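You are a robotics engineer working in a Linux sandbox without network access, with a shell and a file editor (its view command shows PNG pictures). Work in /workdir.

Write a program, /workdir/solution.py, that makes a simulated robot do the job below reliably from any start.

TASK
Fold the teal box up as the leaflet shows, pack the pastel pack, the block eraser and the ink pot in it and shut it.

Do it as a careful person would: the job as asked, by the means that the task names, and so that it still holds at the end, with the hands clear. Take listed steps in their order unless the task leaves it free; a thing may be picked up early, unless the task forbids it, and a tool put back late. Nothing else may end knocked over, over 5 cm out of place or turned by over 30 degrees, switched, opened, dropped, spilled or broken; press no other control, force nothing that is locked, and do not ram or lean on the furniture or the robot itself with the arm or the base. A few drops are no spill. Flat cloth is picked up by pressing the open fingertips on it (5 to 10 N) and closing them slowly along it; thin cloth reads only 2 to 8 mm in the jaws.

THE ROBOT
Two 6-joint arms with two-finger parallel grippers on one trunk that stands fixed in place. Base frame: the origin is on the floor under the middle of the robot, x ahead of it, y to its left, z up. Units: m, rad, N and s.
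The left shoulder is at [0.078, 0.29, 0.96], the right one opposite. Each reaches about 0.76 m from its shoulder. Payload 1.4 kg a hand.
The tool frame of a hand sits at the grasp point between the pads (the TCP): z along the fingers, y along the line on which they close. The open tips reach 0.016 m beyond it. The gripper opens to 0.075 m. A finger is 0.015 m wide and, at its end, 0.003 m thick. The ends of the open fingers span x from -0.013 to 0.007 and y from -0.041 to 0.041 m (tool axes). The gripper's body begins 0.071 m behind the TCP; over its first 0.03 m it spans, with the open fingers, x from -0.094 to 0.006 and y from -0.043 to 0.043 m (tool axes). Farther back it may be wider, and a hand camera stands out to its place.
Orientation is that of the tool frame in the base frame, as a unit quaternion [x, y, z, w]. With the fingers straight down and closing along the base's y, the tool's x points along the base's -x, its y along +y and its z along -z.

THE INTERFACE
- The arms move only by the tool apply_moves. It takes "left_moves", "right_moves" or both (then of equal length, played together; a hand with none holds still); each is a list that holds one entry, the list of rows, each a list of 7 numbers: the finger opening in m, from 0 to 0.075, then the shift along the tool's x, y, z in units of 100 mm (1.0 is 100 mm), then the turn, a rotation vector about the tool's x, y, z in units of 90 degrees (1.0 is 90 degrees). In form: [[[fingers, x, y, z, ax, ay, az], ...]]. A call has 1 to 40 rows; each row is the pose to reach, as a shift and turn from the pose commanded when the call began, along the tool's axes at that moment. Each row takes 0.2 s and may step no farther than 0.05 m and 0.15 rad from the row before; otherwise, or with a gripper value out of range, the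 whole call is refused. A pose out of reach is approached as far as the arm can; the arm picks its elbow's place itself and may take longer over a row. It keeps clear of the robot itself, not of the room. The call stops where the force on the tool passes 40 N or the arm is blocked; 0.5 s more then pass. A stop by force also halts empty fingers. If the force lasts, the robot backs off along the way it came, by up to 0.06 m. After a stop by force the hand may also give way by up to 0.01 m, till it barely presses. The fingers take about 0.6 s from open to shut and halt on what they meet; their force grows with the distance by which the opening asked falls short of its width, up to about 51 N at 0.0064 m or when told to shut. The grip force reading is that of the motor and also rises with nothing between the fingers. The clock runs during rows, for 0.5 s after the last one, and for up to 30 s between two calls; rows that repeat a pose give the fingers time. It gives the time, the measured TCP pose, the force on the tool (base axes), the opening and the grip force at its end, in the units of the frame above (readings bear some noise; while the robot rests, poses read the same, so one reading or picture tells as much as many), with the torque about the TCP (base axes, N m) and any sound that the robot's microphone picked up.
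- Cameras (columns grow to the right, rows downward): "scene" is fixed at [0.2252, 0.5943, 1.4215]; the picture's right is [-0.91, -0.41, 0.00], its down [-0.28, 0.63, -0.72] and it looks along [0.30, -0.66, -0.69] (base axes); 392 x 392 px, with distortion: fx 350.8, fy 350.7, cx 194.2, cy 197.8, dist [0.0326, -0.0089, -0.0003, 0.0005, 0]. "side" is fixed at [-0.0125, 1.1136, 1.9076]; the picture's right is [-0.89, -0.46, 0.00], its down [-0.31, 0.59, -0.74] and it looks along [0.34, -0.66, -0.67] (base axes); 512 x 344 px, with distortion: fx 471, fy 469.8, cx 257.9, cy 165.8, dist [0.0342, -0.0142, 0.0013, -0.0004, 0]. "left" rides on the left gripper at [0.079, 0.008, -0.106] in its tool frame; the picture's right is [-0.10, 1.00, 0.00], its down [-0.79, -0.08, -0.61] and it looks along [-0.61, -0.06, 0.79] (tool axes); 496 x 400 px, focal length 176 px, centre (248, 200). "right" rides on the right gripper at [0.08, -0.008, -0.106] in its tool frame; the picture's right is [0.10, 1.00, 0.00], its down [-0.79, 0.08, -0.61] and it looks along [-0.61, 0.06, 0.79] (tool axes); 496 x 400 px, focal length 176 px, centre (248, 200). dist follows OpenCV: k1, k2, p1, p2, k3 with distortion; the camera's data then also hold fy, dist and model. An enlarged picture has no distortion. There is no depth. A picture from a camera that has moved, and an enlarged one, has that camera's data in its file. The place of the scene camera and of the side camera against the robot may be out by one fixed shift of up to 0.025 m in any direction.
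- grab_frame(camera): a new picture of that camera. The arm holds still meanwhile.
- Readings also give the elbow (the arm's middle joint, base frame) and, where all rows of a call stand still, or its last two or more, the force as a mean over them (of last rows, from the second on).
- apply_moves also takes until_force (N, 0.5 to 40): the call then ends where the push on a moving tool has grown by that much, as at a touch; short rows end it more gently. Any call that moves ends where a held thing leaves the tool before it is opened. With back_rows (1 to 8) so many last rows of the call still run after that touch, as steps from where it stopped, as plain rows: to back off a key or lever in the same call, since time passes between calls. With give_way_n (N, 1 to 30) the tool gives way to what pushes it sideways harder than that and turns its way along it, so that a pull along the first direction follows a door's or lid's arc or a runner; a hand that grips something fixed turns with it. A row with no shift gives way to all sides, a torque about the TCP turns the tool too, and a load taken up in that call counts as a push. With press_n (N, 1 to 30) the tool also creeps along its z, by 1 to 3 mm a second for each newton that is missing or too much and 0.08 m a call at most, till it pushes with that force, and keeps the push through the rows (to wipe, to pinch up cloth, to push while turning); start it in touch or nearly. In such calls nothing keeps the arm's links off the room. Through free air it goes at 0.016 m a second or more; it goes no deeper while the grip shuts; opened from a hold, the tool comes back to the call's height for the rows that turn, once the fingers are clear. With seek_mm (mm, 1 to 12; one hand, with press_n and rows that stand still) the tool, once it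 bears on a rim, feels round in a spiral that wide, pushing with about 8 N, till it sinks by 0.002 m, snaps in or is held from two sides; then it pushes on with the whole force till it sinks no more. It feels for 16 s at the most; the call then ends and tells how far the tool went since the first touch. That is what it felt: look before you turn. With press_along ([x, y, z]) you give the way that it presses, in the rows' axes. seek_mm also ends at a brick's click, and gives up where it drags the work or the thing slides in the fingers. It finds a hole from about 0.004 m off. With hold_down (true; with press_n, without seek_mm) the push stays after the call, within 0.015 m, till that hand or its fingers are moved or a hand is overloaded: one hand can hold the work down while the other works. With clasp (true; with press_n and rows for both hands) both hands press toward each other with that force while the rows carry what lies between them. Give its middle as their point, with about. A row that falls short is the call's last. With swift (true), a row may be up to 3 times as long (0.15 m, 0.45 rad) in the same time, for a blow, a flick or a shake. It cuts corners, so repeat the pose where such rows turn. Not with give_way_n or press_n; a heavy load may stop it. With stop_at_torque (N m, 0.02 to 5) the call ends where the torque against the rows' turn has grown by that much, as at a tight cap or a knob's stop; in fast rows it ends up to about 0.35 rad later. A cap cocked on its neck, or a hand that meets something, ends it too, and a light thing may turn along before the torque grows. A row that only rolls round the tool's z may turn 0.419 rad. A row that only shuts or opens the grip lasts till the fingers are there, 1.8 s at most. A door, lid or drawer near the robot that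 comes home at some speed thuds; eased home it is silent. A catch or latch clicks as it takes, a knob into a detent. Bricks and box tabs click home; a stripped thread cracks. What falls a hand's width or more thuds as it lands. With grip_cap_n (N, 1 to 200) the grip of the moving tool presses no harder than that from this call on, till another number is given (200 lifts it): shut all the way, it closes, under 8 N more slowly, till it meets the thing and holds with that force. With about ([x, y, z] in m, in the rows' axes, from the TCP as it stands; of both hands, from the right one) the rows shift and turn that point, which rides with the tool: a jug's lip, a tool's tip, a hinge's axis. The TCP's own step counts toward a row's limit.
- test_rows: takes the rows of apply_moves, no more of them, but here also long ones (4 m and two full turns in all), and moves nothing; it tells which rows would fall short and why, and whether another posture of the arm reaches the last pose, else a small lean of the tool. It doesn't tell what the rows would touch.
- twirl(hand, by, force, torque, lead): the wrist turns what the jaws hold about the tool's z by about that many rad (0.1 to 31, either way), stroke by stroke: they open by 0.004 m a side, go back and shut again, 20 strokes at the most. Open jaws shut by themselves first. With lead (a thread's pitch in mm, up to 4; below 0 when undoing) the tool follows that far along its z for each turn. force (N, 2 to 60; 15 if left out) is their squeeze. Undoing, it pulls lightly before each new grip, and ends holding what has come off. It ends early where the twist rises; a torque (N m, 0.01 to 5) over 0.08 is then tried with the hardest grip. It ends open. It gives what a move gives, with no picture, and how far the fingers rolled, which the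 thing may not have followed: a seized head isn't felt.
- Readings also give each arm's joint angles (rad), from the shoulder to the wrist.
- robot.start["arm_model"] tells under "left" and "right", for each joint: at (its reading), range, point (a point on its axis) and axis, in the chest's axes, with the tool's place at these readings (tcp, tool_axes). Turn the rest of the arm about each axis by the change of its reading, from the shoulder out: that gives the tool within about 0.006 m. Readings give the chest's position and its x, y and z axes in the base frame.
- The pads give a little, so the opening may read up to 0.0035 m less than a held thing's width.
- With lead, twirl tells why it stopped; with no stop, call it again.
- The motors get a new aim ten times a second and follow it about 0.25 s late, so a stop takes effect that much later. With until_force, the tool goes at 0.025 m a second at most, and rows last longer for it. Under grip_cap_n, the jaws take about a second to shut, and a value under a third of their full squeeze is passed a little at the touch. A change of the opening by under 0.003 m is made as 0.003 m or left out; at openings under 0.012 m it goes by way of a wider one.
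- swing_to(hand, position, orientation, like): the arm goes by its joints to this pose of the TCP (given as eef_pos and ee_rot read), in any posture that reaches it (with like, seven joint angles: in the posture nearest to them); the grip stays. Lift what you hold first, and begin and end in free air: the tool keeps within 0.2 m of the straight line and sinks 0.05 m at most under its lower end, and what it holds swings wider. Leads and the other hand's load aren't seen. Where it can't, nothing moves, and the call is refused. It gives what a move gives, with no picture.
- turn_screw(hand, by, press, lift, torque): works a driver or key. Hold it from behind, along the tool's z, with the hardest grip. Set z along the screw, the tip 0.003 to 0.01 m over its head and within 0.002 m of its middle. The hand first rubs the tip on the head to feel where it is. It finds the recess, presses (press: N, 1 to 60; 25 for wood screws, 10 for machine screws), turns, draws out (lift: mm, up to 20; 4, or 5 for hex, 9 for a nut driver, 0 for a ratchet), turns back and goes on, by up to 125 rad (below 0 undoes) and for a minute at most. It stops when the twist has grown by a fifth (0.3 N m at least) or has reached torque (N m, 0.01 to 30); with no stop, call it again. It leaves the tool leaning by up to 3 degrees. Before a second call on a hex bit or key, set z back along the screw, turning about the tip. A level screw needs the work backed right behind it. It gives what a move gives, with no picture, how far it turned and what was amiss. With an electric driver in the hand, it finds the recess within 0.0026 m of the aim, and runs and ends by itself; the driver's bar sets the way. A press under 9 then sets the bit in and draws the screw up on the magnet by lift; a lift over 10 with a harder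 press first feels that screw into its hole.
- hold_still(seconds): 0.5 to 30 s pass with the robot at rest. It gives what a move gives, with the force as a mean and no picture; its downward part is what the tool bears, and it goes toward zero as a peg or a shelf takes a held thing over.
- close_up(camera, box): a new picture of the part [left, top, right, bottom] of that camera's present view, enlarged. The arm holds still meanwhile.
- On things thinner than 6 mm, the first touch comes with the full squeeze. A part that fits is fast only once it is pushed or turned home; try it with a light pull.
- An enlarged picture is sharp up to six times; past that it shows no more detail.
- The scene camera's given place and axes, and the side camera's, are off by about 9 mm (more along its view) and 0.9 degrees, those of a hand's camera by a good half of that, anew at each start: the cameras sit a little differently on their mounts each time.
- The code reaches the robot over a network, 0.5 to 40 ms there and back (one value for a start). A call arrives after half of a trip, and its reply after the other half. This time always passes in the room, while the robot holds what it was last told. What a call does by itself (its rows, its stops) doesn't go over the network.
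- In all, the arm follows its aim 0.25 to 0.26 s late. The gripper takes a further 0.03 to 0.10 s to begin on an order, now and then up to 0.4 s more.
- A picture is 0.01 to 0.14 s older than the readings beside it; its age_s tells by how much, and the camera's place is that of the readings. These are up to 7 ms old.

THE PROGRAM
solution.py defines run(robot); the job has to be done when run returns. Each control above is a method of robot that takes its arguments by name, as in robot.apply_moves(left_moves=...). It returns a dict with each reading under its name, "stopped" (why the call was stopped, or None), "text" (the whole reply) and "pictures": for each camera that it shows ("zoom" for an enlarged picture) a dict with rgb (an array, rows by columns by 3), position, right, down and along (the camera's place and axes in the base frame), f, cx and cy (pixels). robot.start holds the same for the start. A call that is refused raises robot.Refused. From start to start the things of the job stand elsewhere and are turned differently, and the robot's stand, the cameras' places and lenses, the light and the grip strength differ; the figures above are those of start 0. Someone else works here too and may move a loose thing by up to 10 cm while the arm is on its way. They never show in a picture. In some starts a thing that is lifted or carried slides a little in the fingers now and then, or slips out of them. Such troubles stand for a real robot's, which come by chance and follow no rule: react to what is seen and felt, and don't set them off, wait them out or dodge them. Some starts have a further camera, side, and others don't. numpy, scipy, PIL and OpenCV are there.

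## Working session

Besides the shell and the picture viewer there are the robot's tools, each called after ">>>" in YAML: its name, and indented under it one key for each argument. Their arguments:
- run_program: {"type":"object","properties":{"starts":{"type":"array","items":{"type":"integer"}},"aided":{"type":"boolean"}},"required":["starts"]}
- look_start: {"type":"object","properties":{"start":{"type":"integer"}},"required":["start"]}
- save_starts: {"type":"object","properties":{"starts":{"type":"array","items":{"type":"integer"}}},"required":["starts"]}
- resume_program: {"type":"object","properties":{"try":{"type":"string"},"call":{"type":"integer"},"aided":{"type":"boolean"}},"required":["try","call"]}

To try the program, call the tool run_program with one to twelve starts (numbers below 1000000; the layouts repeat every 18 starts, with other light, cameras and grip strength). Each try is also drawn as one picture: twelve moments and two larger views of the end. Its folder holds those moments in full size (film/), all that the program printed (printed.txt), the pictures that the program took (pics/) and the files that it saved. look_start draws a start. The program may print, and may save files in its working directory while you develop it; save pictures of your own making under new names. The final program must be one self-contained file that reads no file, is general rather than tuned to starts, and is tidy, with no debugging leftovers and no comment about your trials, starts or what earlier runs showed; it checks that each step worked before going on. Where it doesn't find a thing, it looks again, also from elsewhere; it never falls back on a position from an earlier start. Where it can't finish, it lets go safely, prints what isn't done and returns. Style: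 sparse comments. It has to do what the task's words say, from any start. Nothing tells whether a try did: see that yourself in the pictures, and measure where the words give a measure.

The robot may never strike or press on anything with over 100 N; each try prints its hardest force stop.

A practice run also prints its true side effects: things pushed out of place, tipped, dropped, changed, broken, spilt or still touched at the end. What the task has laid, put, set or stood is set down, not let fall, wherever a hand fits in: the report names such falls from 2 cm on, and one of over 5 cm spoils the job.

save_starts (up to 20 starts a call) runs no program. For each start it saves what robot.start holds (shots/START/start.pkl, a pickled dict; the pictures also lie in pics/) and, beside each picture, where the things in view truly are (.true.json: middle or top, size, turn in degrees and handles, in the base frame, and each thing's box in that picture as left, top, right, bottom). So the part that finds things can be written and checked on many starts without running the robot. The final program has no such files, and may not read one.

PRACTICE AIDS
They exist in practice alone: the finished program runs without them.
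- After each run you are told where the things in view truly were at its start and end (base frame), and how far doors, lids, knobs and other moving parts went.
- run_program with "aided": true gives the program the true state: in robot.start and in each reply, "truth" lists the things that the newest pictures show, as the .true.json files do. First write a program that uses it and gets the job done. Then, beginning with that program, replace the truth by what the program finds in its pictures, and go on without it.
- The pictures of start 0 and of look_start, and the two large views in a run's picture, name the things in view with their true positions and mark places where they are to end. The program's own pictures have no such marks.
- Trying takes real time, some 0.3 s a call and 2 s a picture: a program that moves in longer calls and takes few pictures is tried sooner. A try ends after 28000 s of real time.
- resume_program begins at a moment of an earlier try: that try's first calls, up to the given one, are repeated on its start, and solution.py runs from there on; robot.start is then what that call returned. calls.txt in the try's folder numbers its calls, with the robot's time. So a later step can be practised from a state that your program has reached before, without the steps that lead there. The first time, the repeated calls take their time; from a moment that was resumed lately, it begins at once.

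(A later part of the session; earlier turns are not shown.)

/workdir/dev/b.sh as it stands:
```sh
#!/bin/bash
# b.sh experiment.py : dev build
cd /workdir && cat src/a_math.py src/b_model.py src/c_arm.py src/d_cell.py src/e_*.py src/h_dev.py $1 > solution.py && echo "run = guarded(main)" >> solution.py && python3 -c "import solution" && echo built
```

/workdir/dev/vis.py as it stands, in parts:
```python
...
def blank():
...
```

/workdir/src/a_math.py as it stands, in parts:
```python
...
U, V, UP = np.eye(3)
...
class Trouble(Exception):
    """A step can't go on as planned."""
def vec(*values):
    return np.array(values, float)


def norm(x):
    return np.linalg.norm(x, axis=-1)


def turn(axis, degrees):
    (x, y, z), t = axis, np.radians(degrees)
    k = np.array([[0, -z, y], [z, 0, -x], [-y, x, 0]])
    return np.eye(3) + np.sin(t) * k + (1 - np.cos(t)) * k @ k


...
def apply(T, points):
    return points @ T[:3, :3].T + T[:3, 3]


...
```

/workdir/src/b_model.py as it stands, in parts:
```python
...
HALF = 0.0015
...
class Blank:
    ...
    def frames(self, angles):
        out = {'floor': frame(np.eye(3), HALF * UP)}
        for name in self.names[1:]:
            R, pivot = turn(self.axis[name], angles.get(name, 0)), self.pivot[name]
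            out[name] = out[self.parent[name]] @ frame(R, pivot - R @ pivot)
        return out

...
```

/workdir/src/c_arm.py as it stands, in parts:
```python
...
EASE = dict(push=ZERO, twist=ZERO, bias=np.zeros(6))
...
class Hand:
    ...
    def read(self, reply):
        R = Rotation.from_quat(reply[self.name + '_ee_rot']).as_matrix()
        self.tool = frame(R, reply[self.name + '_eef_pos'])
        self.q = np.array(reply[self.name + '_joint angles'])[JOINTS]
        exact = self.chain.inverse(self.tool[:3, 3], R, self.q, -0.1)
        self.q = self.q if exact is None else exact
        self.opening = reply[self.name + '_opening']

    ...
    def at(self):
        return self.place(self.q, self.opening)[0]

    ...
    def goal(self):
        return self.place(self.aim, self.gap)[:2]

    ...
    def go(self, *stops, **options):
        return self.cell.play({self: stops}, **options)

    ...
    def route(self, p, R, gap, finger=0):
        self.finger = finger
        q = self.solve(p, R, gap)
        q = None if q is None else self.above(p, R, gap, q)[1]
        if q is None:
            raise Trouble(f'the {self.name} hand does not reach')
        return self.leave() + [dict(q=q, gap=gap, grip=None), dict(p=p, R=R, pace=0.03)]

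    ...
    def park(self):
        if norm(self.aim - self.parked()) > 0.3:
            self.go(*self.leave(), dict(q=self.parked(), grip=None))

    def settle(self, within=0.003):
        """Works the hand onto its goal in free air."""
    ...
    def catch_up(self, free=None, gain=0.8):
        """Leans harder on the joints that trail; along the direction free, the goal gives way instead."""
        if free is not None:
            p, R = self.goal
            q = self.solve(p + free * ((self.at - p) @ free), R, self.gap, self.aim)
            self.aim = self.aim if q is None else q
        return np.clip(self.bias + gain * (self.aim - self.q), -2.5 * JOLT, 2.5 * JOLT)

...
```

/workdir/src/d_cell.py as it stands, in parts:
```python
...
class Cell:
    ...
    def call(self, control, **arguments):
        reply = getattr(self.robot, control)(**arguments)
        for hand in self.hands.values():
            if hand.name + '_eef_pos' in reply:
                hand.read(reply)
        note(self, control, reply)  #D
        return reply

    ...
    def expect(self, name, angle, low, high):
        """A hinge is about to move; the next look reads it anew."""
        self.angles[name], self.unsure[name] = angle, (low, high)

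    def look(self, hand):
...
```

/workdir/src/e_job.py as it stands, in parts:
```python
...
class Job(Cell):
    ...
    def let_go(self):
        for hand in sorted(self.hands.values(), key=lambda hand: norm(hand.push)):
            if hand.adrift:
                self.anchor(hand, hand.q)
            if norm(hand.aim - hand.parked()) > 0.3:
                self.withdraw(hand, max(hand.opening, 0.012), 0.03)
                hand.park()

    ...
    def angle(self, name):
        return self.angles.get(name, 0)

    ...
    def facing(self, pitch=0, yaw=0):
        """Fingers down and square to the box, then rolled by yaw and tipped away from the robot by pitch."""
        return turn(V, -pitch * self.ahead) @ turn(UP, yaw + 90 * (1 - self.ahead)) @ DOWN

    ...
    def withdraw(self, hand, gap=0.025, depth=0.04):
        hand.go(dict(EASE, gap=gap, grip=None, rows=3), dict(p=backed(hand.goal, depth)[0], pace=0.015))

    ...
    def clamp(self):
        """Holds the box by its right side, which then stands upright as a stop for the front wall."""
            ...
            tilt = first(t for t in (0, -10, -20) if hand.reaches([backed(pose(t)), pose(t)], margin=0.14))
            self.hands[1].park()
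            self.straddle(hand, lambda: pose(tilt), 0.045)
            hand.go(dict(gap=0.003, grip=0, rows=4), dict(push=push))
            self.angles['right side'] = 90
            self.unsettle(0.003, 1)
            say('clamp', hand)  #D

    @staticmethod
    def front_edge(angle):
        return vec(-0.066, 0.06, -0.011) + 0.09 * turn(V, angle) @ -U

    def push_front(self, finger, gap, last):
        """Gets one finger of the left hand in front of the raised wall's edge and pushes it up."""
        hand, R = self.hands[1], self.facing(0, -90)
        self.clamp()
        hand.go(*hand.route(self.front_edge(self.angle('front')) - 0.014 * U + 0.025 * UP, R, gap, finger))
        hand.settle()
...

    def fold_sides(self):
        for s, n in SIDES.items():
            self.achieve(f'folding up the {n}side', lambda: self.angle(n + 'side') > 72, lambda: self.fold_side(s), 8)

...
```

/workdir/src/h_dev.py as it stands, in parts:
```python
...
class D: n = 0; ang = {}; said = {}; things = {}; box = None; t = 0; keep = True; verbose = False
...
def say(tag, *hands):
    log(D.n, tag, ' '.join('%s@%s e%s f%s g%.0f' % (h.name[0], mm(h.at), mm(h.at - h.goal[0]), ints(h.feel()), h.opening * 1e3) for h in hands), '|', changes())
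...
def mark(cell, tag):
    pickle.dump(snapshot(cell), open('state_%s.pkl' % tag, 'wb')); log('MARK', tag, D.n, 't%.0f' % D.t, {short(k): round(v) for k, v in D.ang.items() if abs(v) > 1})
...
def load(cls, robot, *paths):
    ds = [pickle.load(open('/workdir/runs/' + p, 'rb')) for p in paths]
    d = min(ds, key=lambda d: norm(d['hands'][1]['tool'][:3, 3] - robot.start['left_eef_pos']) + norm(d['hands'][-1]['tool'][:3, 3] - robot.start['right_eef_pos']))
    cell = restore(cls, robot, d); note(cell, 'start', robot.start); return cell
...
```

```bash
cd /workdir && cat src/h_dev.py && cat dev/x3.py dev/x4.py && ls runs | tail -20
```

```text
import pickle, time
np.set_printoptions(precision=3, suppress=True, linewidth=200)
class D: n = 0; ang = {}; said = {}; things = {}; box = None; t = 0; keep = True; verbose = False
def log(*a):
    with open('log.txt', 'a') as f: print(*a, file=f)
NAMES = {'front wall': 'front', 'wall top': 'top', 'inner wall': 'inner', 'back wall': 'back', 'lid flap': 'flap', 'left lid wing': 'left wing', 'right lid wing': 'right wing'}
def short(k): return ''.join(w[0] for w in k.split()).upper() if ' ' in k else k
def ints(x): return ','.join('%d' % round(v) for v in x)
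def mm(x): return ints(np.array(x) * 1e3)
KNOWN = ('t:', 'left_', 'right_', 'chest', 'left joints', 'right joints', 'truth', 'stops so')
def note(cell, control, r):
    D.n += control != 'start'; D.t = r.get('t', D.t)
    for t in r.get('truth', []):
        n = t['name']; D.things[n] = t
        if n == 'teal box': D.box = t
        elif 'now' in t: D.ang[NAMES.get(n[9:], n[9:])] = t['now']
    if control in ('apply_moves', 'hold_still', 'swing_to'):
        for l in r['text'].split('\n'):
            if l.strip() and not l.startswith(KNOWN): log('   >>', D.n, l[:220])
def changes():
    out = []
    if D.box:
        b = (*D.box['centre'][:2], wrap(D.box['yaw'] + 90), D.box['tilt'])
        o = D.said.get('box')
        if o is None or (abs(np.subtract(b, o)) > [0.0015, 0.0015, 0.5, 0.5]).any(): out.append('box %.3f %.3f %.0f t%.0f' % b); D.said['box'] = b
    for k, a in D.ang.items():
        if abs(a - D.said.get(k, 0)) > 1: out.append('%s %.0f' % (short(k), a)); D.said[k] = a
    return ' '.join(out)
def say(tag, *hands):
    log(D.n, tag, ' '.join('%s@%s e%s f%s g%.0f' % (h.name[0], mm(h.at), mm(h.at - h.goal[0]), ints(h.feel()), h.opening * 1e3) for h in hands), '|', changes())
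def seen(cell, hand, view):
    if D.keep: pickle.dump(dict(state=snapshot(cell), hand=hand.side, rgb=view.rgb, f=view.focal, c=view.centre, truth=dict(D.ang)), open('look_%03d.pkl' % D.n, 'wb'))
def overlay(cell, hand, view, fit, k=2):
    im = cv2.resize(view.rgb[..., ::-1].copy(), None, fx=k, fy=k, interpolation=cv2.INTER_CUBIC)
    _, _, P, W = cell.blank.outline(cell.camera(hand, fit['x']), fit['angles'], view.focal); u, n, off, usable, found = view.edges(P, W, 3)
    for p, a, b, o in zip(u, usable, found, off):
        if abs(p).max() < 2000: cv2.circle(im, tuple(np.round(((p + 0.5) * k - 0.5) * 16).astype(int).tolist()), 20, (0, 255, 255) if b and abs(o) < 1.5 else (0, 0, 255) if a else (255, 0, 255), -1, cv2.LINE_AA, 4)
    return im
def report(cell, hand, view, fit, *more):
    cv2.imwrite('fit_%03d.jpg' % D.n, overlay(cell, hand, view, fit))
    bad = ['%s %.0f(%.0f)' % (short(k), a, D.ang.get(k, np.nan)) for k, a in fit['angles'].items() if not abs(a - D.ang.get(k, -99)) < 2.5]
    log(D.n, 'look', hand.name[0], fit['hits'], '%.2f' % fit['share'], *bad, *more, '|', changes())
def snapshot(cell):
    return dict(cell={k: v for k, v in vars(cell).items() if k not in ('robot', 'hands', 'blank')}, hands={s: {k: v for k, v in vars(h).items() if k != 'cell'} | {'chain': vars(h.chain)} for s, h in cell.hands.items()}, D=dict(n=D.n, ang=D.ang))
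def mark(cell, tag):
    pickle.dump(snapshot(cell), open('state_%s.pkl' % tag, 'wb')); log('MARK', tag, D.n, 't%.0f' % D.t, {short(k): round(v) for k, v in D.ang.items() if abs(v) > 1})
def restore(cls, robot, d):
    cell = cls.__new__(cls); vars(cell).update(d['cell']); cell.robot, cell.blank, cell.hands = robot, Blank(), {}
    for s, v in d['hands'].items():
        h = cell.hands[s] = Hand.__new__(Hand); vars(h).update(v); h.cell = cell; h.chain = Chain.__new__(Chain); vars(h.chain).update(v['chain'])
    for h in cell.hands.values(): h.looked_from = np.resize(np.r_[h.looked_from, ZERO], 9)
    D.n = d['D']['n']; D.ang = dict(d['D']['ang'])
    return cell
def load(cls, robot, *paths):
    ds = [pickle.load(open('/workdir/runs/' + p, 'rb')) for p in paths]
    d = min(ds, key=lambda d: norm(d['hands'][1]['tool'][:3, 3] - robot.start['left_eef_pos']) + norm(d['hands'][-1]['tool'][:3, 3] - robot.start['right_eef_pos']))
    cell = restore(cls, robot, d); note(cell, 'start', robot.start); return cell
def guarded(main):
    def run(robot):
        try: main(robot)
        except Trouble as e: log('TROUBLE', e, D.n, changes())
        except Exception:
            import traceback; log(traceback.format_exc()[-900:])
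    return run
def main(robot):
    j = Job(robot); note(j, 'start', robot.start)
    j.begin()
    j.fold_sides()
    mark(j, 'sides')
    j.shift(1, 0.36, 0.11, 0)
    j.fold_ears()
    for h in j.hands.values(): h.park()
    mark(j, 'ears')
    j.rock(-1)
    mark(j, 'rock')
    j.roll_front()
    mark(j, 'roll')
def main(robot):
    j = load(Job, robot, '029_start0/state_rock.pkl', '029_start15/state_rock.pkl')
    j.raise_front()
    mark(j, 'raised')
    j.roll_front()
    j.let_go()
    mark(j, 'roll')
    j.rock(1)
    mark(j, 'rock2')
021_start13
021_start15
021_start17
022_start0
022_start17
023_start0
023_start15
023_start17
024_start0
024_start17
025_start0
025_start17
026_start0
027_start0
027_start15
028_start0
028_start15
029_start0
029_start15
030_start0
```

```bash
cd /workdir && cat runs/030_start0/log.txt && ls runs/030_start0 runs/030_start0/pics | head -50
```

```text
155 look r 196 0.83 | box 0.355 0.112 3 t0 top 1 front 31 inner 1 LFE 85 RFE 86 LS 76 RS 78 LBE 84 RBE 84
157 clamp r@13,-98,19 e1,4,-2 f0,2,-14 g2 | box 0.356 0.115 3 t0 RS 90
160 look l 151 0.80 | 
161 up l@-70,64,79 e-12,4,0 f2,0,-1 g60 | top 6 front 81 inner 5 LFE 87 RFE 89
164 look l 257 0.86 | top 1 front 44 inner 1 LFE 86 RFE 87
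MARK raised 164 t352 {'top': 1, 'front': 44, 'inner': 1, 'LFE': 86, 'RFE': 87, 'LS': 76, 'RS': 90, 'LBE': 84, 'RBE': 84}
169 look l 223 0.88 | 
170 up l@-75,64,78 e-9,4,-1 f1,0,0 g0 | top 5 front 82 inner 4 LFE 87 RFE 89
171 roll 45 l@-58,65,69 e-18,5,-1 f3,1,-3 g35 | box 0.357 0.116 2 t0 top 9 front 91 inner 6 LFE 92 RFE 91
172 roll 90 l@-59,70,51 e-34,10,3 f6,1,-7 g49 | box 0.359 0.117 2 t0 top 13 inner 8 LFE 95 RFE 112
173 down l@-59,70,50 e-30,10,17 f7,2,-17 g49 | RFE 114
174 down l@-65,72,29 e-36,12,11 f7,2,-14 g49 | box 0.360 0.118 1 t0 top 18 front 92 inner 12 LFE 96 RFE 117
175 more l@-66,72,24 e-37,12,6 f9,4,-19 g48 | top 22 inner 9 RFE 126
176 pinch l@-69,71,18 e-29,11,5 f4,1,-8 g30 | inner 8 RFE 121
177 pinch l@-71,67,13 e-15,7,1 f2,0,-3 g9 | top 18 LFE 94 RFE 109
178 grip l@-73,67,13 e-17,7,1 f2,0,-3 g5 | top 16 inner 7 RFE 107
179 grip l@-74,66,13 e-18,6,1 f2,0,-3 g0 | top 14 inner 5 LFE 93 RFE 102
181 look l 235 0.75 LS 73(76) RFE 87(90) LFE 87(91) top 9(12) inner 73(3) | box 0.363 0.119 0 t0 top 12 front 90 inner 3 LFE 91 RFE 90
MARK roll 185 t388 {'top': 8, 'front': 52, 'inner': 1, 'LFE': 86, 'RFE': 87, 'LS': 76, 'RS': 80, 'LBE': 84, 'RBE': 84}
TROUBLE no hand reaches 185 box 0.361 0.117 0 t0 top 8 front 52 inner 1 LFE 86 RFE 87 RS 80
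runs/030_start0:
calls.txt
film
film.png
fit_155.jpg
fit_160.jpg
fit_164.jpg
fit_169.jpg
fit_181.jpg
log.txt
look_155.pkl
look_160.pkl
look_164.pkl
look_169.pkl
look_181.pkl
pics
printed.txt
solution.py
state_raised.pkl
state_roll.pkl

runs/030_start0/pics:
185_right.json
185_right.png
187_right.json
187_right.png
192_left.json
192_left.png
197_left.json
197_left.png
202_left.json
202_left.png
215_left.json
215_left.png
```

View /workdir/start0/pics/000_scene.png

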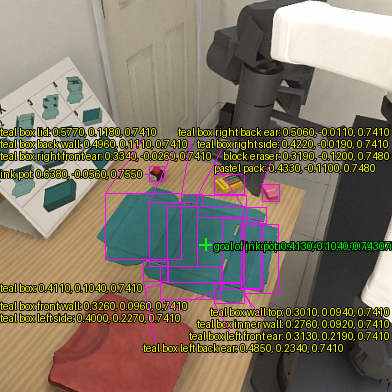

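```bash
cd /workdir && python3 - <<'EOF'
import re
s = open('src/e_job.py').read()
a = s.index("    @staticmethod\n    def front_edge")
b = s.index("    def fold_sides(self):")
new = '''    def shove(self, hand, points, force, slack=0.004, **more):
        """Leads the working point along a path against a force, and leans harder while it trails."""
        path = np.array([hand.goal[0], *points])
        ways = np.diff(path, axis=0) / (norm(np.diff(path, axis=0))[:, None] + 1e-9)
        bias = hand.catch_up(gain=0.5)
        hand.go(*(dict(p=p, push=force * way, bias=bias, pace=0.008, **more) for p, way in zip(points, ways)))
        for _ in range(3):
            say('  shove', hand) if D.verbose else 0  #D
            if (path[-1] - hand.at) @ ways[-1] < slack:
                return True
            hand.go(dict(bias=hand.catch_up(), push=hand.push + ways[-1]))
        return (path[-1] - hand.at) @ ways[-1] < 2 * slack

    def roll_front(self):
        """Pushes the front wall up, rolls the inner wall over the ears with the far finger and pinches it home."""
        hand, R = self.hands[1], self.facing(0, -90)

        def tip(**angles):
            T = self.blank.frames({**self.angles, **angles})['inner']
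            return apply(T, vec(-0.146, 0.06, -HALF)) - 0.003 * U

        self.clamp()
        hand.go(*hand.route(tip() - 0.022 * U + 0.03 * UP, R, 0, 1))
        hand.settle()
        self.look(hand)
        hand.go(dict(p=tip() - 0.022 * U, R=R, pace=0.012), dict(p=tip() - 0.008 * U, pace=0.006))
        self.shove(hand, [tip(front=a) - 0.002 * U for a in np.linspace(self.angle('front'), 90, 6)[1:]], 2.5)
        for name in 'front', 'top', 'inner':
            self.expect(name, 90, 0, 110)
        for top, inner, force in (15, 10, 6), (45, 8, 5), (80, 8, 4), (90, 22, 8), (90, 45, 6):
            p = tip(top=top, inner=inner)
            self.shove(hand, [p], force, gap=0 if top < 40 else p[0] + (0.078 if inner < 20 else 0.072))
            say('roll %d %d' % (top, inner), hand)  #D
        if hand.at[2] > 0.03:
            raise Trouble('the inner wall does not go down')
        for u, w, gap in (-0.044, 0.014, 0.024), (-0.056, 0.013, 0.0094):
            hand.go(dict(EASE, p=vec(u, 0.06, w), gap=gap, pace=0.004))
            say('pinch', hand)  #D
        for grip in 0.006, 0:
            hand.go(dict(grip=grip, rows=3))
            say('grip', hand)  #D
        hand.finger = 0
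        self.withdraw(hand, 0.03, 0.07)
        self.look(hand)

'''
s = s[:a] + new + s[b:]
open('src/e_job.py','w').write(s)
EOF
cat > dev/x4.py <<'EOF'
def main(robot):
    j = load(Job, robot, '029_start0/state_rock.pkl', '029_start15/state_rock.pkl')
    D.verbose = True
    j.roll_front()
    j.let_go()
    mark(j, 'roll')
EOF
dev/b.sh dev/x4.py
```

```text
built
```

>>> resume_program:
  try: "029_start0"
  call: 153
  aided: true

```text
start 0: the program ran to its end; ended at 346 s after 11 calls; force stops 0; side effects: kit box inner is still touched; kit box right side is still touched; picture: runs/031_start0/film.png
truly, at the start (base frame, m): teal box middle [0.411, 0.104, 0.741], turned -85.0 degrees; pastel pack middle [0.433, -0.11, 0.748], turned -36.0 degrees; teal box inside top [0.413, 0.104, 0.743], turned -85.0 degrees; block eraser middle [0.319, -0.12, 0.748], turned 38.0 degrees; ink pot middle [0.638, -0.056, 0.755], turned 167.0 degrees; teal box wall top middle [0.301, 0.094, 0.741], turned to -0.0 degrees (shut 90.0, open 0.0); teal box front wall middle [0.326, 0.096, 0.741], turned to -0.0 degrees (shut 90.0, open 0.0); teal box inner wall middle [0.276, 0.092, 0.741], turned to 0.0 degrees (shut 90.0, open 0.0); teal box left front ear middle [0.313, 0.219, 0.741], turned to -0.0 degrees (shut 90.0, open 0.0); teal box right front ear middle [0.334, -0.026, 0.741], turned to -0.0 degrees (shut 90.0, open 0.0); teal box left side middle [0.4, 0.227, 0.741], turned to 0.0 degrees (shut 90.0, open 0.0); teal box right side middle [0.422, -0.019, 0.741], turned to 0.0 degrees (shut 90.0, open 0.0); teal box back wall middle [0.496, 0.111, 0.741], turned to -0.0 degrees (shut 90.0, open 0.0); teal box left back ear middle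 [0.485, 0.234, 0.741], turned to 0.0 degrees (shut 90.0, open 0.0); teal box right back ear middle [0.506, -0.011, 0.741], turned to 0.0 degrees (shut 90.0, open 0.0); teal box lid middle [0.577, 0.118, 0.741], turned to -0.0 degrees (shut 90.0, open 0.0)
truly, at the end (base frame, m): teal box middle [0.36, 0.116, 0.741], turned -89.0 degrees; pastel pack middle [0.433, -0.11, 0.748], turned -36.0 degrees; teal box inside top [0.362, 0.117, 0.743], turned -89.0 degrees; block eraser middle [0.319, -0.12, 0.748], turned 38.0 degrees; ink pot middle [0.638, -0.056, 0.755], turned 167.0 degrees; teal box right side middle [0.362, 0.015, 0.763], turned to 90.0 degrees (shut 90.0, open 0.0); teal box right back ear middle [0.424, 0.04, 0.763], turned to 84.1 degrees (shut 90.0, open 0.0); teal box inner wall middle [0.314, 0.116, 0.807], turned to 13.9 degrees (shut 90.0, open 0.0); teal box left front ear middle [0.301, 0.196, 0.769], turned to 95.6 degrees (shut 90.0, open 0.0); teal box right front ear middle [0.308, 0.04, 0.763], turned to 105.2 degrees (shut 90.0, open 0.0); teal box wall top middle [0.299, 0.116, 0.788], turned to 25.7 degrees (shut 90.0, open 0.0); teal box front wall middle [0.297, 0.116, 0.763], turned to 91.3 degrees (shut 90.0, open 0.0); teal box left side middle [0.359, 0.223, 0.763], turned to 76.0 degrees (shut 90.0, open 0.0); teal box back wall middle [0.446, 0.118, 0.741], turned to 0.0 degrees (shut 90.0, open 0.0); teal box left back ear middle [0.422, 0.2, 0.768], turned to 83.8 degrees (shut 90.0, open 0.0); teal box right lid wing middle [0.531, 0.006, 0.742], turned to 0.1 degrees (shut 90.0, open 0.0)
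truly, parts that move: teal box wall top turns from 90 (shut) to 0 (open) degrees: -0 at the start, -0 to 25.7 on the way, 25.7 at the end; teal box front wall turns from 90 (shut) to 0 (open) degrees: -0 at the start, -0 to 91.3 on the way, 91.3 at the end; teal box inner wall turns from 90 (shut) to 0 (open) degrees: 0 at the start, 0 to 13.9 on the way, 13.9 at the end; teal box left front ear turns from 90 (shut) to 0 (open) degrees: -0 at the start, -0 to 95.6 on the way, 95.6 at the end; teal box right front ear turns from 90 (shut) to 0 (open) degrees: -0 at the start, -0 to 105.2 on the way, 105.2 at the end; teal box left side turns from 90 (shut) to 0 (open) degrees: 0 at the start, 0 to 76 on the way, 76 at the end; teal box right side turns from 90 (shut) to 0 (open) degrees: 0 at the start, 0 to 90.1 on the way, 90 at the end; teal box back wall turns from 90 (shut) to 0 (open) degrees: -0 at the start, -0.1 to -0 on the way, 0 at the end
```

```bash
cd /workdir && cat runs/031_start0/log.txt; tail -3 runs/031_start0/calls.txt | cut -c1-300
```

```text
  settle r 3.0 -4,-1,-2,-6,-1,1 1,1,1,-1,1,1
155 look r 197 0.83 | box 0.355 0.112 3 t0 top 1 front 31 inner 1 LFE 85 RFE 86 LS 76 RS 78 LBE 84 RBE 84
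  settle r 1.7 -2,-3,8,-4,1,1 1,1,1,-1,1,1
157 clamp r@13,-99,19 e1,3,-2 f0,2,-14 g2 | box 0.356 0.114 3 t0 RS 90
  settle l 6.4 -6,-8,-10,-1,-3,-3 1,1,1,-1,1,-1
  settle l 0.7 -3,7,-7,9,-1,0 -1,-1,-1,-1,1,-1
160 look l 205 0.83 | 
162   shove l@-65,62,85 e5,2,1 f2,-1,1 g0 | top 7 front 85 inner 6 LFE 88 RFE 89
163   shove l@-46,62,82 e7,2,1 f4,-1,0 g0 | box 0.357 0.115 2 t0 top 14 front 91 inner 11 LFE 93 RFE 94
163 roll 15 10 l@-46,62,82 e7,2,1 f4,-1,0 g0 | 
   >> 164 left hand out of reach, approached as far as the arm can: row 2 (row 2: the arm would meet the other arm; short by 0.006 m and 0.017 rad)
TROUBLE a move was cut short 164 box 0.360 0.116 1 t0 top 26 inner 14 LFE 96 RFE 105
162 344.1 s apply_moves
163 345.2 s apply_moves
164 346.1 s apply_moves
```

View /workdir/runs/031_start0/film.png

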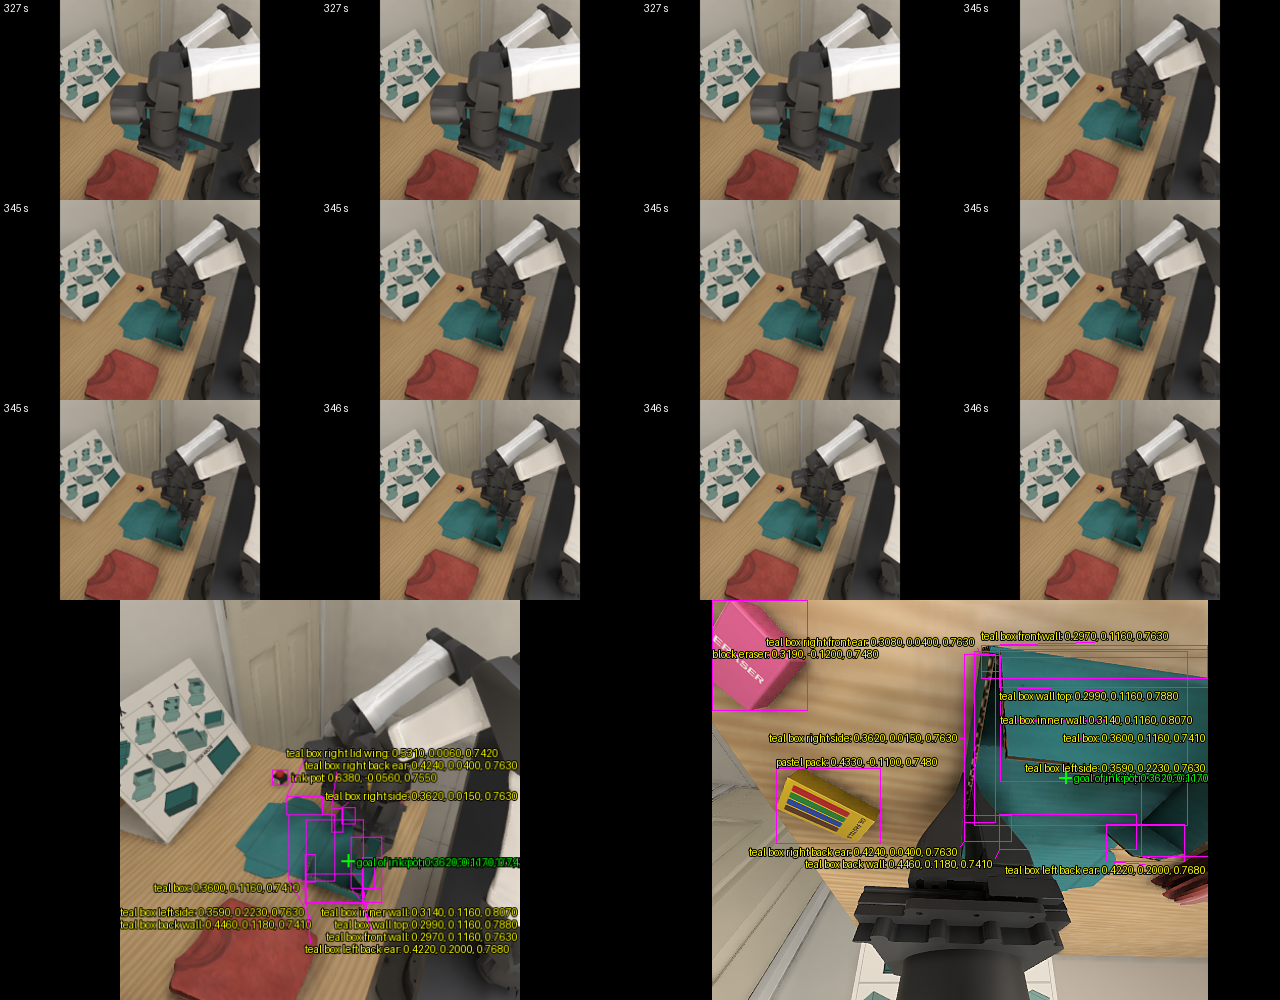

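```bash
cd /workdir && sed -i 's/hand, R = self.hands\[1\], self.facing(0, -90)/hand, R = self.hands[1], turn(U, -16) @ self.facing(0, -90)/' src/e_job.py && dev/b.sh dev/x4.py
```

```text
built
```

>>> resume_program:
  try: "029_start0"
  call: 153
  aided: true

```text
start 0: the program ran to its end; ended at 339 s after 8 calls; force stops 0; side effects: kit box right side is still touched; picture: runs/032_start0/film.png
truly, at the start (base frame, m): teal box middle [0.411, 0.104, 0.741], turned -85.0 degrees; pastel pack middle [0.433, -0.11, 0.748], turned -36.0 degrees; teal box inside top [0.413, 0.104, 0.743], turned -85.0 degrees; block eraser middle [0.319, -0.12, 0.748], turned 38.0 degrees; ink pot middle [0.638, -0.056, 0.755], turned 167.0 degrees; teal box wall top middle [0.301, 0.094, 0.741], turned to -0.0 degrees (shut 90.0, open 0.0); teal box front wall middle [0.326, 0.096, 0.741], turned to -0.0 degrees (shut 90.0, open 0.0); teal box inner wall middle [0.276, 0.092, 0.741], turned to 0.0 degrees (shut 90.0, open 0.0); teal box left front ear middle [0.313, 0.219, 0.741], turned to -0.0 degrees (shut 90.0, open 0.0); teal box right front ear middle [0.334, -0.026, 0.741], turned to -0.0 degrees (shut 90.0, open 0.0); teal box left side middle [0.4, 0.227, 0.741], turned to 0.0 degrees (shut 90.0, open 0.0); teal box right side middle [0.422, -0.019, 0.741], turned to 0.0 degrees (shut 90.0, open 0.0); teal box back wall middle [0.496, 0.111, 0.741], turned to -0.0 degrees (shut 90.0, open 0.0); teal box left back ear middle [0.485, 0.234, 0.741], turned to 0.0 degrees (shut 90.0, open 0.0); teal box right back ear middle [0.506, -0.011, 0.741], turned to 0.0 degrees (shut 90.0, open 0.0); teal box lid middle [0.577, 0.118, 0.741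], turned to -0.0 degrees (shut 90.0, open 0.0)
truly, at the end (base frame, m): teal box middle [0.355, 0.114, 0.741], turned -87.0 degrees; pastel pack middle [0.433, -0.11, 0.748], turned -36.0 degrees; teal box inside top [0.357, 0.114, 0.743], turned -87.0 degrees; block eraser middle [0.319, -0.12, 0.748], turned 38.0 degrees; ink pot middle [0.638, -0.056, 0.755], turned 167.0 degrees; teal box right side middle [0.361, 0.013, 0.763], turned to 89.9 degrees (shut 90.0, open 0.0); teal box right back ear middle [0.423, 0.041, 0.763], turned to 84.1 degrees (shut 90.0, open 0.0); teal box inner wall middle [0.231, 0.107, 0.779], turned to 1.3 degrees (shut 90.0, open 0.0); teal box right front ear middle [0.297, 0.036, 0.763], turned to 86.7 degrees (shut 90.0, open 0.0); teal box wall top middle [0.251, 0.108, 0.765], turned to 1.3 degrees (shut 90.0, open 0.0); teal box left front ear middle [0.288, 0.191, 0.769], turned to 84.7 degrees (shut 90.0, open 0.0); teal box front wall middle [0.273, 0.11, 0.753], turned to 30.7 degrees (shut 90.0, open 0.0); teal box back wall middle [0.441, 0.119, 0.741], turned to 0.0 degrees (shut 90.0, open 0.0); teal box right lid wing middle [0.53, 0.011, 0.742], turned to 0.1 degrees (shut 90.0, open 0.0); teal box left side middle [0.349, 0.221, 0.763], turned to 76.0 degrees (shut 90.0, open 0.0); teal box lid middle [0.521, 0.124, 0.742], turned to -0.0 degrees (shut 90.0, open 0.0)
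truly, parts that move: teal box wall top turns from 90 (shut) to 0 (open) degrees: -0 at the start, -0 to 1.3 on the way, 1.3 at the end; teal box front wall turns from 90 (shut) to 0 (open) degrees: -0 at the start, -0 to 31 on the way, 30.7 at the end; teal box inner wall turns from 90 (shut) to 0 (open) degrees: 0 at the start, 0 to 1.4 on the way, 1.3 at the end; teal box left front ear turns from 90 (shut) to 0 (open) degrees: -0 at the start, -0 to 84.8 on the way, 84.7 at the end; teal box right front ear turns from 90 (shut) to 0 (open) degrees: -0 at the start, -0 to 86.7 on the way, 86.7 at the end; teal box left side turns from 90 (shut) to 0 (open) degrees: 0 at the start, 0 to 76 on the way, 76 at the end; teal box right side turns from 90 (shut) to 0 (open) degrees: 0 at the start, 0 to 89.9 on the way, 89.9 at the end; teal box back wall turns from 90 (shut) to 0 (open) degrees: -0 at the start, -0.1 to -0 on the way, 0 at the end
```

```bash
cd /workdir && cat runs/032_start0/log.txt
```

```text
  settle r 3.0 -4,-1,-2,-6,-1,1 1,1,1,-1,1,1
155 look r 197 0.83 | box 0.355 0.112 3 t0 top 1 front 31 inner 1 LFE 85 RFE 86 LS 76 RS 78 LBE 84 RBE 84
  settle r 1.6 -2,-1,6,-3,1,1 1,1,1,-1,1,1
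157 clamp r@13,-99,19 e1,3,-2 f0,2,-14 g2 | box 0.355 0.114 3 t0 RS 90
  settle l 10.3 -6,-8,-11,-13,-2,-7 1,1,1,-1,-1,-1
  settle l 2.9 -1,9,-3,9,4,1 -1,-1,-1,-1,-1,-1
160 look l 223 0.91 | 
   >> 161 left hand out of reach, approached as far as the arm can: row 3 (row 3: the arm would meet the robot's body; short by 0.006 m and 0.0 rad)
TROUBLE a move was cut short 161 
```

```bash
cd /workdir && python3 - <<'EOF'
s = open('src/e_job.py').read()
a = s.index("    def roll_front(self):")
b = s.index("        for name in 'front', 'top', 'inner':")
new = '''    def rim(self, **angles):
        """Where a finger bears on the inner wall's outer face."""
        return apply(self.blank.frames({**self.angles, **angles})['inner'], vec(-0.146, 0.06, -HALF))

    def push_front(self, finger, gap):
        """Gets one finger of the left hand before the slanting front wall and pushes it upright."""
        hand, R, blade = self.hands[1], self.facing(0, -90), 0.004 * U * (finger > 0)
        self.clamp()
        hand.go(*hand.route(self.rim() - 0.018 * U + 0.03 * UP, R, gap, finger))
        hand.settle()
        self.look(hand)
        path = [self.rim(front=a) - blade for a in np.linspace(self.angle('front'), 90, 6)]
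        self.expect('front', 50, 0, 105)
        hand.go(dict(p=path[0] - 0.016 * U, R=R, pace=0.012), dict(p=path[0] - 0.006 * U, pace=0.006))
        self.shove(hand, path[1:], 2.5, R=turn(U, -16 * (finger > 0)) @ R)
        return hand

    def raise_front(self):
        hand = self.push_front(-1, 0.06)
        self.call('hold_still', seconds=4)
        hand.go(dict(EASE, p=self.rim(front=55), pace=0.01), dict(p=self.rim(front=55) + 0.03 * UP, pace=0.01))
        self.look(hand)

    def roll_front(self):
        """Rolls the inner wall over the ears with the far finger and pinches it home."""
        hand = self.push_front(1, 0)
'''
s = s[:a] + new + s[b:]
s = s.replace("p = tip(top=top, inner=inner)", "p = self.rim(top=top, inner=inner) - 0.003 * U")
open('src/e_job.py','w').write(s)
EOF
cat > dev/x4.py <<'EOF'
def main(robot):
    j = load(Job, robot, '029_start0/state_rock.pkl', '029_start15/state_rock.pkl')
    j.raise_front()
    D.verbose = True
    j.roll_front()
    j.let_go()
    mark(j, 'roll')
EOF
dev/b.sh dev/x4.py
```

```text
built
```

>>> resume_program:
  try: "029_start0"
  call: 153
  aided: true

```text
start 0: the program ran to its end; ended at 387 s after 33 calls; force stops 0; side effects: none; picture: runs/033_start0/film.png
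truly, at the start (base frame, m): teal box middle [0.411, 0.104, 0.741], turned -85.0 degrees; pastel pack middle [0.433, -0.11, 0.748], turned -36.0 degrees; teal box inside top [0.413, 0.104, 0.743], turned -85.0 degrees; block eraser middle [0.319, -0.12, 0.748], turned 38.0 degrees; ink pot middle [0.638, -0.056, 0.755], turned 167.0 degrees; teal box wall top middle [0.301, 0.094, 0.741], turned to -0.0 degrees (shut 90.0, open 0.0); teal box front wall middle [0.326, 0.096, 0.741], turned to -0.0 degrees (shut 90.0, open 0.0); teal box inner wall middle [0.276, 0.092, 0.741], turned to 0.0 degrees (shut 90.0, open 0.0); teal box left front ear middle [0.313, 0.219, 0.741], turned to -0.0 degrees (shut 90.0, open 0.0); teal box right front ear middle [0.334, -0.026, 0.741], turned to -0.0 degrees (shut 90.0, open 0.0); teal box left side middle [0.4, 0.227, 0.741], turned to 0.0 degrees (shut 90.0, open 0.0); teal box right side middle [0.422, -0.019, 0.741], turned to 0.0 degrees (shut 90.0, open 0.0); teal box back wall middle [0.496, 0.111, 0.741], turned to -0.0 degrees (shut 90.0, open 0.0); teal box left back ear middle [0.485, 0.234, 0.741], turned to 0.0 degrees (shut 90.0, open 0.0); teal box right back ear middle [0.506, -0.011, 0.741], turned to 0.0 degrees (shut 90.0, open 0.0); teal box lid middle [0.577, 0.118, 0.741], turned to -0.0 degrees (shut 90.0, open 0.0)
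truly, at the end (base frame, m): teal box middle [0.356, 0.117, 0.742], turned -88.0 degrees; pastel pack middle [0.433, -0.11, 0.748], turned -36.0 degrees; teal box inside top [0.358, 0.117, 0.743], turned -88.0 degrees; block eraser middle [0.319, -0.12, 0.748], turned 38.0 degrees; ink pot middle [0.638, -0.056, 0.755], turned 167.0 degrees; folded red t-shirt middle [0.445, 0.42, 0.771], turned -89.0 degrees; teal box left side middle [0.352, 0.221, 0.763], turned to 82.8 degrees (shut 90.0, open 0.0); folded red t-shirt middle [0.455, 0.424, 0.75], turned -91.0 degrees; teal box left front ear middle [0.29, 0.191, 0.766], turned to 84.6 degrees (shut 90.0, open 0.0); teal box left back ear middle [0.416, 0.199, 0.766], turned to 83.8 degrees (shut 90.0, open 0.0); teal box inner wall middle [0.287, 0.114, 0.787], turned to 62.7 degrees (shut 90.0, open 0.0); teal box wall top middle [0.266, 0.113, 0.779], turned to 50.8 degrees (shut 90.0, open 0.0); teal box front wall middle [0.278, 0.114, 0.758], turned to 51.5 degrees (shut 90.0, open 0.0); teal box left lid wing middle [0.521, 0.236, 0.742], turned to 0.0 degrees (shut 90.0, open 0.0); teal box back wall middle [0.442, 0.12, 0.742], turned to -0.0 degrees (shut 90.0, open 0.0); teal box right front ear middle [0.297, 0.037, 0.766], turned to 87.0 degrees (shut 90.0, open 0.0)
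truly, parts that move: teal box wall top turns from 90 (shut) to 0 (open) degrees: -0 at the start, -0 to 97.1 on the way, 50.8 at the end; teal box front wall turns from 90 (shut) to 0 (open) degrees: -0 at the start, -0 to 91.5 on the way, 51.5 at the end; teal box inner wall turns from 90 (shut) to 0 (open) degrees: 0 at the start, 0 to 110.9 on the way, 62.7 at the end; teal box left front ear turns from 90 (shut) to 0 (open) degrees: -0 at the start, -0 to 104.6 on the way, 84.6 at the end; teal box right front ear turns from 90 (shut) to 0 (open) degrees: -0 at the start, -0 to 111 on the way, 87 at the end; teal box left side turns from 90 (shut) to 0 (open) degrees: 0 at the start, 0 to 91.8 on the way, 82.8 at the end; teal box right side turns from 90 (shut) to 0 (open) degrees: 0 at the start, 0 to 90.5 on the way, 82.1 at the end; teal box back wall turns from 90 (shut) to 0 (open) degrees: -0 at the start, -0.1 to 0.1 on the way, -0 at the end
```

```bash
cd /workdir && cat runs/033_start0/log.txt
```

```text
155 look r 197 0.83 | box 0.355 0.112 3 t0 top 1 front 31 inner 1 LFE 85 RFE 86 LS 76 RS 78 LBE 84 RBE 84
157 clamp r@13,-98,19 e1,4,-2 f0,2,-14 g2 | box 0.356 0.115 3 t0 RS 90
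160 look l 168 0.82 | 
165 look l 259 0.85 | front 47
  settle l 3.3 3,-6,2,-8,-9,6 1,1,1,-1,1,1
  settle l 2.7 5,5,0,8,1,1 1,-1,1,-1,-1,1
168 look l 242 0.86 | 
170   shove l@-62,58,83 e8,-2,-1 f1,0,3 g0 | box 0.357 0.116 3 t1 top 4 front 90 inner 4 LFE 90 RFE 90
171   shove l@-47,60,80 e6,0,-1 f5,0,2 g0 | box 0.360 0.117 1 t0 top 11 inner 9 LFE 93 RFE 102
171 roll 15 10 l@-47,60,80 e6,0,-1 f5,0,2 g0 | 
172   shove l@-30,61,73 e8,1,3 f2,-1,-1 g40 | box 0.364 0.119 -1 t0 top 30 front 92 inner 13 LFE 97 RFE 111
172 roll 45 8 l@-30,61,73 e8,1,3 f2,-1,-1 g40 | 
173   shove l@-19,61,52 e10,1,3 f-1,-1,-2 g49 | top 67 LFE 105 RFE 101 LS 84
173 roll 80 8 l@-19,61,52 e10,1,3 f-1,-1,-2 g49 | 
174   shove l@-27,63,36 e3,3,2 f-3,-1,-8 g42 | top 94 front 86 inner 20 LFE 96 RFE 89 LS 92
174 roll 90 22 l@-27,63,36 e3,3,2 f-3,-1,-8 g42 | 
175   shove l@-33,64,27 e3,4,4 f-5,-2,-8 g36 | box 0.363 0.119 0 t0 top 88 inner 48 LFE 91
176   shove l@-45,62,16 e-8,2,-7 f-6,-1,-3 g36 | box 0.360 0.119 1 t0 top 97 front 88 inner 61 LFE 90 LS 90
176 roll 90 45 l@-45,62,16 e-8,2,-7 f-6,-1,-3 g36 | 
177 pinch l@-43,56,15 e1,-4,1 f0,0,-1 g24 | box 0.357 0.119 3 t0 inner 58
178 pinch l@-50,57,15 e6,-3,2 f0,0,-2 g15 | top 74 front 90 inner 95 LS 88
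179 grip l@-56,57,16 e0,-3,3 f0,0,-3 g9 | box 0.358 0.119 2 t0 top 69 inner 111
180 grip l@-56,57,16 e0,-3,3 f0,0,-3 g9 | box 0.357 0.119 3 t0
182 look l 307 0.91 top 56(51) inner 57(63) | box 0.358 0.119 2 t0 top 51 front 52 inner 63 LFE 85 RFE 87 LS 84
MARK roll 186 t387 {'top': 51, 'front': 52, 'inner': 63, 'LFE': 85, 'RFE': 87, 'LS': 83, 'RS': 82, 'LBE': 84, 'RBE': 84}
```

```bash
cd /workdir && python3 - <<'EOF'
s = open('src/e_job.py').read()
a = s.index("        for top, inner, force in (15, 10, 6)")
b = s.index("    def fold_sides(self):")
new = '''        for top, inner, force in (15, 10, 6), (45, 8, 5), (80, 8, 4), (90, 22, 8), (90, 45, 7):
            p = self.rim(top=top, inner=inner) - 0.003 * U
            self.shove(hand, [p], force, gap=0 if top < 40 else p[0] + (0.078 if inner < 20 else 0.072))
            say('roll %d %d' % (top, inner), hand)  #D
        if hand.at[2] > 0.034:
            raise Trouble('the inner wall does not go down')
        return hand

'''
s = s[:a] + new + s[b:]
open('src/e_job.py','w').write(s)
EOF
cat > dev/x4.py <<'EOF'
def main(robot):
    j = load(Job, robot, '029_start0/state_rock.pkl', '029_start15/state_rock.pkl')
    j.raise_front()
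    hand = j.roll_front()
    mark(j, 'down')
    for u, w, gap in (-0.042, 0.02, 0.027), (-0.049, 0.017, 0.018), (-0.056, 0.014, 0.011):
        hand.go(dict(EASE, p=vec(u, 0.06, w), gap=gap, pace=0.004, push=-4 * UP))
        say('pinch', hand)
    hand.go(dict(grip=0, rows=6), grip_cap_n=6); say('cap6', hand)
    for f in 8, 14:
        hand.go(dict(push=-f * UP, rows=3)); say('drag', hand)
    hand.go(dict(push=-3 * UP))
    r = j.hands[-1]
    j.withdraw(r, 0.02, 0.045); say('left alone', hand, r)
    R = turn(U, 18) @ j.facing(0)
    spot = vec(-0.061, -0.07, 0.048)
    r.go(dict(p=spot + 0.02 * UP, R=R, gap=0, pace=0.02), grip_cap_n=200); r.settle(); say('over', r)
    j.look(r)
    r.go(dict(p=spot, R=R, pace=0.005))
    for f in 5, 10, 16, 22:
        r.go(dict(push=-f * UP, rows=3)); say('press', r, hand)
    r.go(EASE, dict(p=spot + 0.03 * UP)); say('off', r)
    r.park()
    hand.finger = 0
    j.withdraw(hand, 0.03, 0.07)
    j.look(hand)
    j.let_go()
    mark(j, 'roll')
EOF
dev/b.sh dev/x4.py
```

```text
built
```

>>> resume_program:
  try: "029_start0"
  call: 153
  aided: true

```text
start 0: the program ran to its end; ended at 392 s after 42 calls; force stops 0; side effects: kit box front is still touched; kit box inner is still touched; picture: runs/034_start0/film.png
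truly, at the start (base frame, m): teal box middle [0.411, 0.104, 0.741], turned -85.0 degrees; pastel pack middle [0.433, -0.11, 0.748], turned -36.0 degrees; teal box inside top [0.413, 0.104, 0.743], turned -85.0 degrees; block eraser middle [0.319, -0.12, 0.748], turned 38.0 degrees; ink pot middle [0.638, -0.056, 0.755], turned 167.0 degrees; teal box wall top middle [0.301, 0.094, 0.741], turned to -0.0 degrees (shut 90.0, open 0.0); teal box front wall middle [0.326, 0.096, 0.741], turned to -0.0 degrees (shut 90.0, open 0.0); teal box inner wall middle [0.276, 0.092, 0.741], turned to 0.0 degrees (shut 90.0, open 0.0); teal box left front ear middle [0.313, 0.219, 0.741], turned to -0.0 degrees (shut 90.0, open 0.0); teal box right front ear middle [0.334, -0.026, 0.741], turned to -0.0 degrees (shut 90.0, open 0.0); teal box left side middle [0.4, 0.227, 0.741], turned to 0.0 degrees (shut 90.0, open 0.0); teal box right side middle [0.422, -0.019, 0.741], turned to 0.0 degrees (shut 90.0, open 0.0); teal box back wall middle [0.496, 0.111, 0.741], turned to -0.0 degrees (shut 90.0, open 0.0); teal box left back ear middle [0.485, 0.234, 0.741], turned to 0.0 degrees (shut 90.0, open 0.0); teal box right back ear middle [0.506, -0.011, 0.741], turned to 0.0 degrees (shut 90.0, open 0.0); teal box lid middle [0.577, 0.118, 0.741], turned to -0.0 degrees (shut 90.0, open 0.0)
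truly, at the end (base frame, m): teal box middle [0.339, 0.141, 0.787], turned -89.0 degrees; pastel pack middle [0.433, -0.11, 0.748], turned -36.0 degrees; teal box inside top [0.341, 0.141, 0.788], turned -89.0 degrees; block eraser middle [0.319, -0.12, 0.748], turned 38.0 degrees; ink pot middle [0.638, -0.056, 0.755], turned 167.0 degrees; teal box left front ear middle [0.281, 0.21, 0.828], turned to 89.2 degrees (shut 90.0, open 0.0); teal box inner wall middle [0.299, 0.136, 0.825], turned to 68.2 degrees (shut 90.0, open 0.0); teal box wall top middle [0.284, 0.133, 0.841], turned to 70.3 degrees (shut 90.0, open 0.0); teal box front wall middle [0.278, 0.136, 0.819], turned to 85.7 degrees (shut 90.0, open 0.0); teal box left side middle [0.34, 0.24, 0.819], turned to 88.0 degrees (shut 90.0, open 0.0); teal box left back ear middle [0.403, 0.219, 0.806], turned to 83.8 degrees (shut 90.0, open 0.0); teal box right front ear middle [0.285, 0.061, 0.811], turned to 89.2 degrees (shut 90.0, open 0.0); teal box back wall middle [0.424, 0.145, 0.772], turned to 1.7 degrees (shut 90.0, open 0.0); teal box right side middle [0.346, 0.037, 0.796], turned to 88.0 degrees (shut 90.0, open 0.0); teal box right back ear middle [0.407, 0.064, 0.788], turned to 84.1 degrees (shut 90.0, open 0.0); teal box lid middle [0.503, 0.148, 0.762], turned to 1.6 degrees (shut 90.0, open 0.0)
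truly, parts that move: teal box wall top turns from 90 (shut) to 0 (open) degrees: -0 at the start, -0 to 95.2 on the way, 70.3 at the end; teal box front wall turns from 90 (shut) to 0 (open) degrees: -0 at the start, -0 to 91.5 on the way, 85.7 at the end; teal box inner wall turns from 90 (shut) to 0 (open) degrees: 0 at the start, 0 to 85.4 on the way, 68.2 at the end; teal box left front ear turns from 90 (shut) to 0 (open) degrees: -0 at the start, -0 to 104.9 on the way, 89.2 at the end; teal box right front ear turns from 90 (shut) to 0 (open) degrees: -0 at the start, -0 to 111.2 on the way, 89.2 at the end; teal box left side turns from 90 (shut) to 0 (open) degrees: 0 at the start, 0 to 91.9 on the way, 88 at the end; teal box right side turns from 90 (shut) to 0 (open) degrees: 0 at the start, 0 to 90.5 on the way, 88 at the end; teal box back wall turns from 90 (shut) to 0 (open) degrees: -0 at the start, -0.1 to 1.7 on the way, 1.7 at the end
```

```bash
cd /workdir && cat runs/034_start0/log.txt
```

```text
155 look r 197 0.83 | box 0.355 0.112 3 t0 top 1 front 31 inner 1 LFE 85 RFE 86 LS 76 RS 78 LBE 84 RBE 84
157 clamp r@13,-98,19 e1,3,-2 f0,2,-14 g2 | box 0.356 0.115 3 t0 RS 90
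160 look l 171 0.85 | 
165 look l 264 0.84 | front 48
168 look l 245 0.87 | 
171 roll 15 10 l@-47,60,80 e6,0,0 f5,0,2 g0 | box 0.360 0.117 1 t0 top 11 front 91 inner 9 LFE 93 RFE 104
172 roll 45 8 l@-28,61,73 e10,1,3 f2,0,-1 g40 | box 0.364 0.119 -1 t0 top 32 inner 13 LFE 97 RFE 111
173 roll 80 8 l@-17,61,52 e11,1,4 f-1,-1,-2 g50 | top 67 LFE 105 RFE 100 LS 84
174 roll 90 22 l@-26,63,35 e4,3,1 f-3,-1,-7 g42 | top 92 front 85 inner 22 LFE 96 RFE 89 LS 92
175 roll 90 45 l@-41,63,21 e-5,3,-2 f-6,-1,-4 g36 | box 0.360 0.119 1 t0 top 95 front 88 inner 54 LFE 90 LS 90
MARK down 175 t363 {'top': 95, 'front': 88, 'inner': 54, 'LFE': 90, 'RFE': 90, 'LS': 90, 'RS': 90, 'LBE': 84, 'RBE': 84}
176 pinch l@-41,58,16 e1,-2,-4 f-1,1,1 g27 | box 0.356 0.119 3 t0
177 pinch l@-47,57,15 e2,-3,-2 f0,1,-1 g20 | top 92 inner 67
178 pinch l@-50,57,16 e6,-3,2 f0,0,-4 g17 | top 79 front 90 inner 85 LS 89
179 cap6 l@-50,57,15 e6,-3,1 f0,0,-4 g17 | top 81 front 89
180 drag l@-50,58,15 e6,-2,1 f0,0,-8 g17 | 
181 drag l@-49,58,10 e7,-2,-4 f-1,1,-8 g18 | inner 84
183 left alone l@-49,57,10 e7,-3,-4 f-1,1,3 g18 r@10,-106,60 e-2,-2,-6 f1,0,3 g20 | RS 89
185 over r@-59,-69,67 e2,1,-1 f0,0,1 g0 | 
186 look r 109 0.80 LS 76(88) RFE 87(90) LFE 87(89) front 92(88) top 0(81) inner 45(84) | 
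188 press r@-60,-69,47 e1,1,-1 f0,0,-4 g0 l@-50,57,11 e6,-3,-4 f-1,1,3 g18 | inner 85
189 press r@-60,-70,46 e1,0,-2 f0,0,-9 g0 l@-50,57,11 e7,-3,-4 f-1,1,3 g18 | 
190 press r@-61,-70,45 e0,0,-3 f0,0,-14 g0 l@-50,57,11 e7,-3,-4 f-1,1,3 g18 | 
191 press r@-61,-71,43 e0,-1,-5 f0,0,-20 g0 l@-50,57,11 e6,-3,-4 f-1,1,3 g18 | 
192 off r@-60,-69,79 e1,1,1 f0,0,0 g0 | 
195 look l 93 0.25 LS 77(88) RFE 87(89) LFE 87(89) front 93(86) top -0(70) inner 44(68) | box 0.339 0.141 1 t12 top 70 front 86 inner 68 back 2 lid 2
TROUBLE the box is not seen where it should be 195 
```

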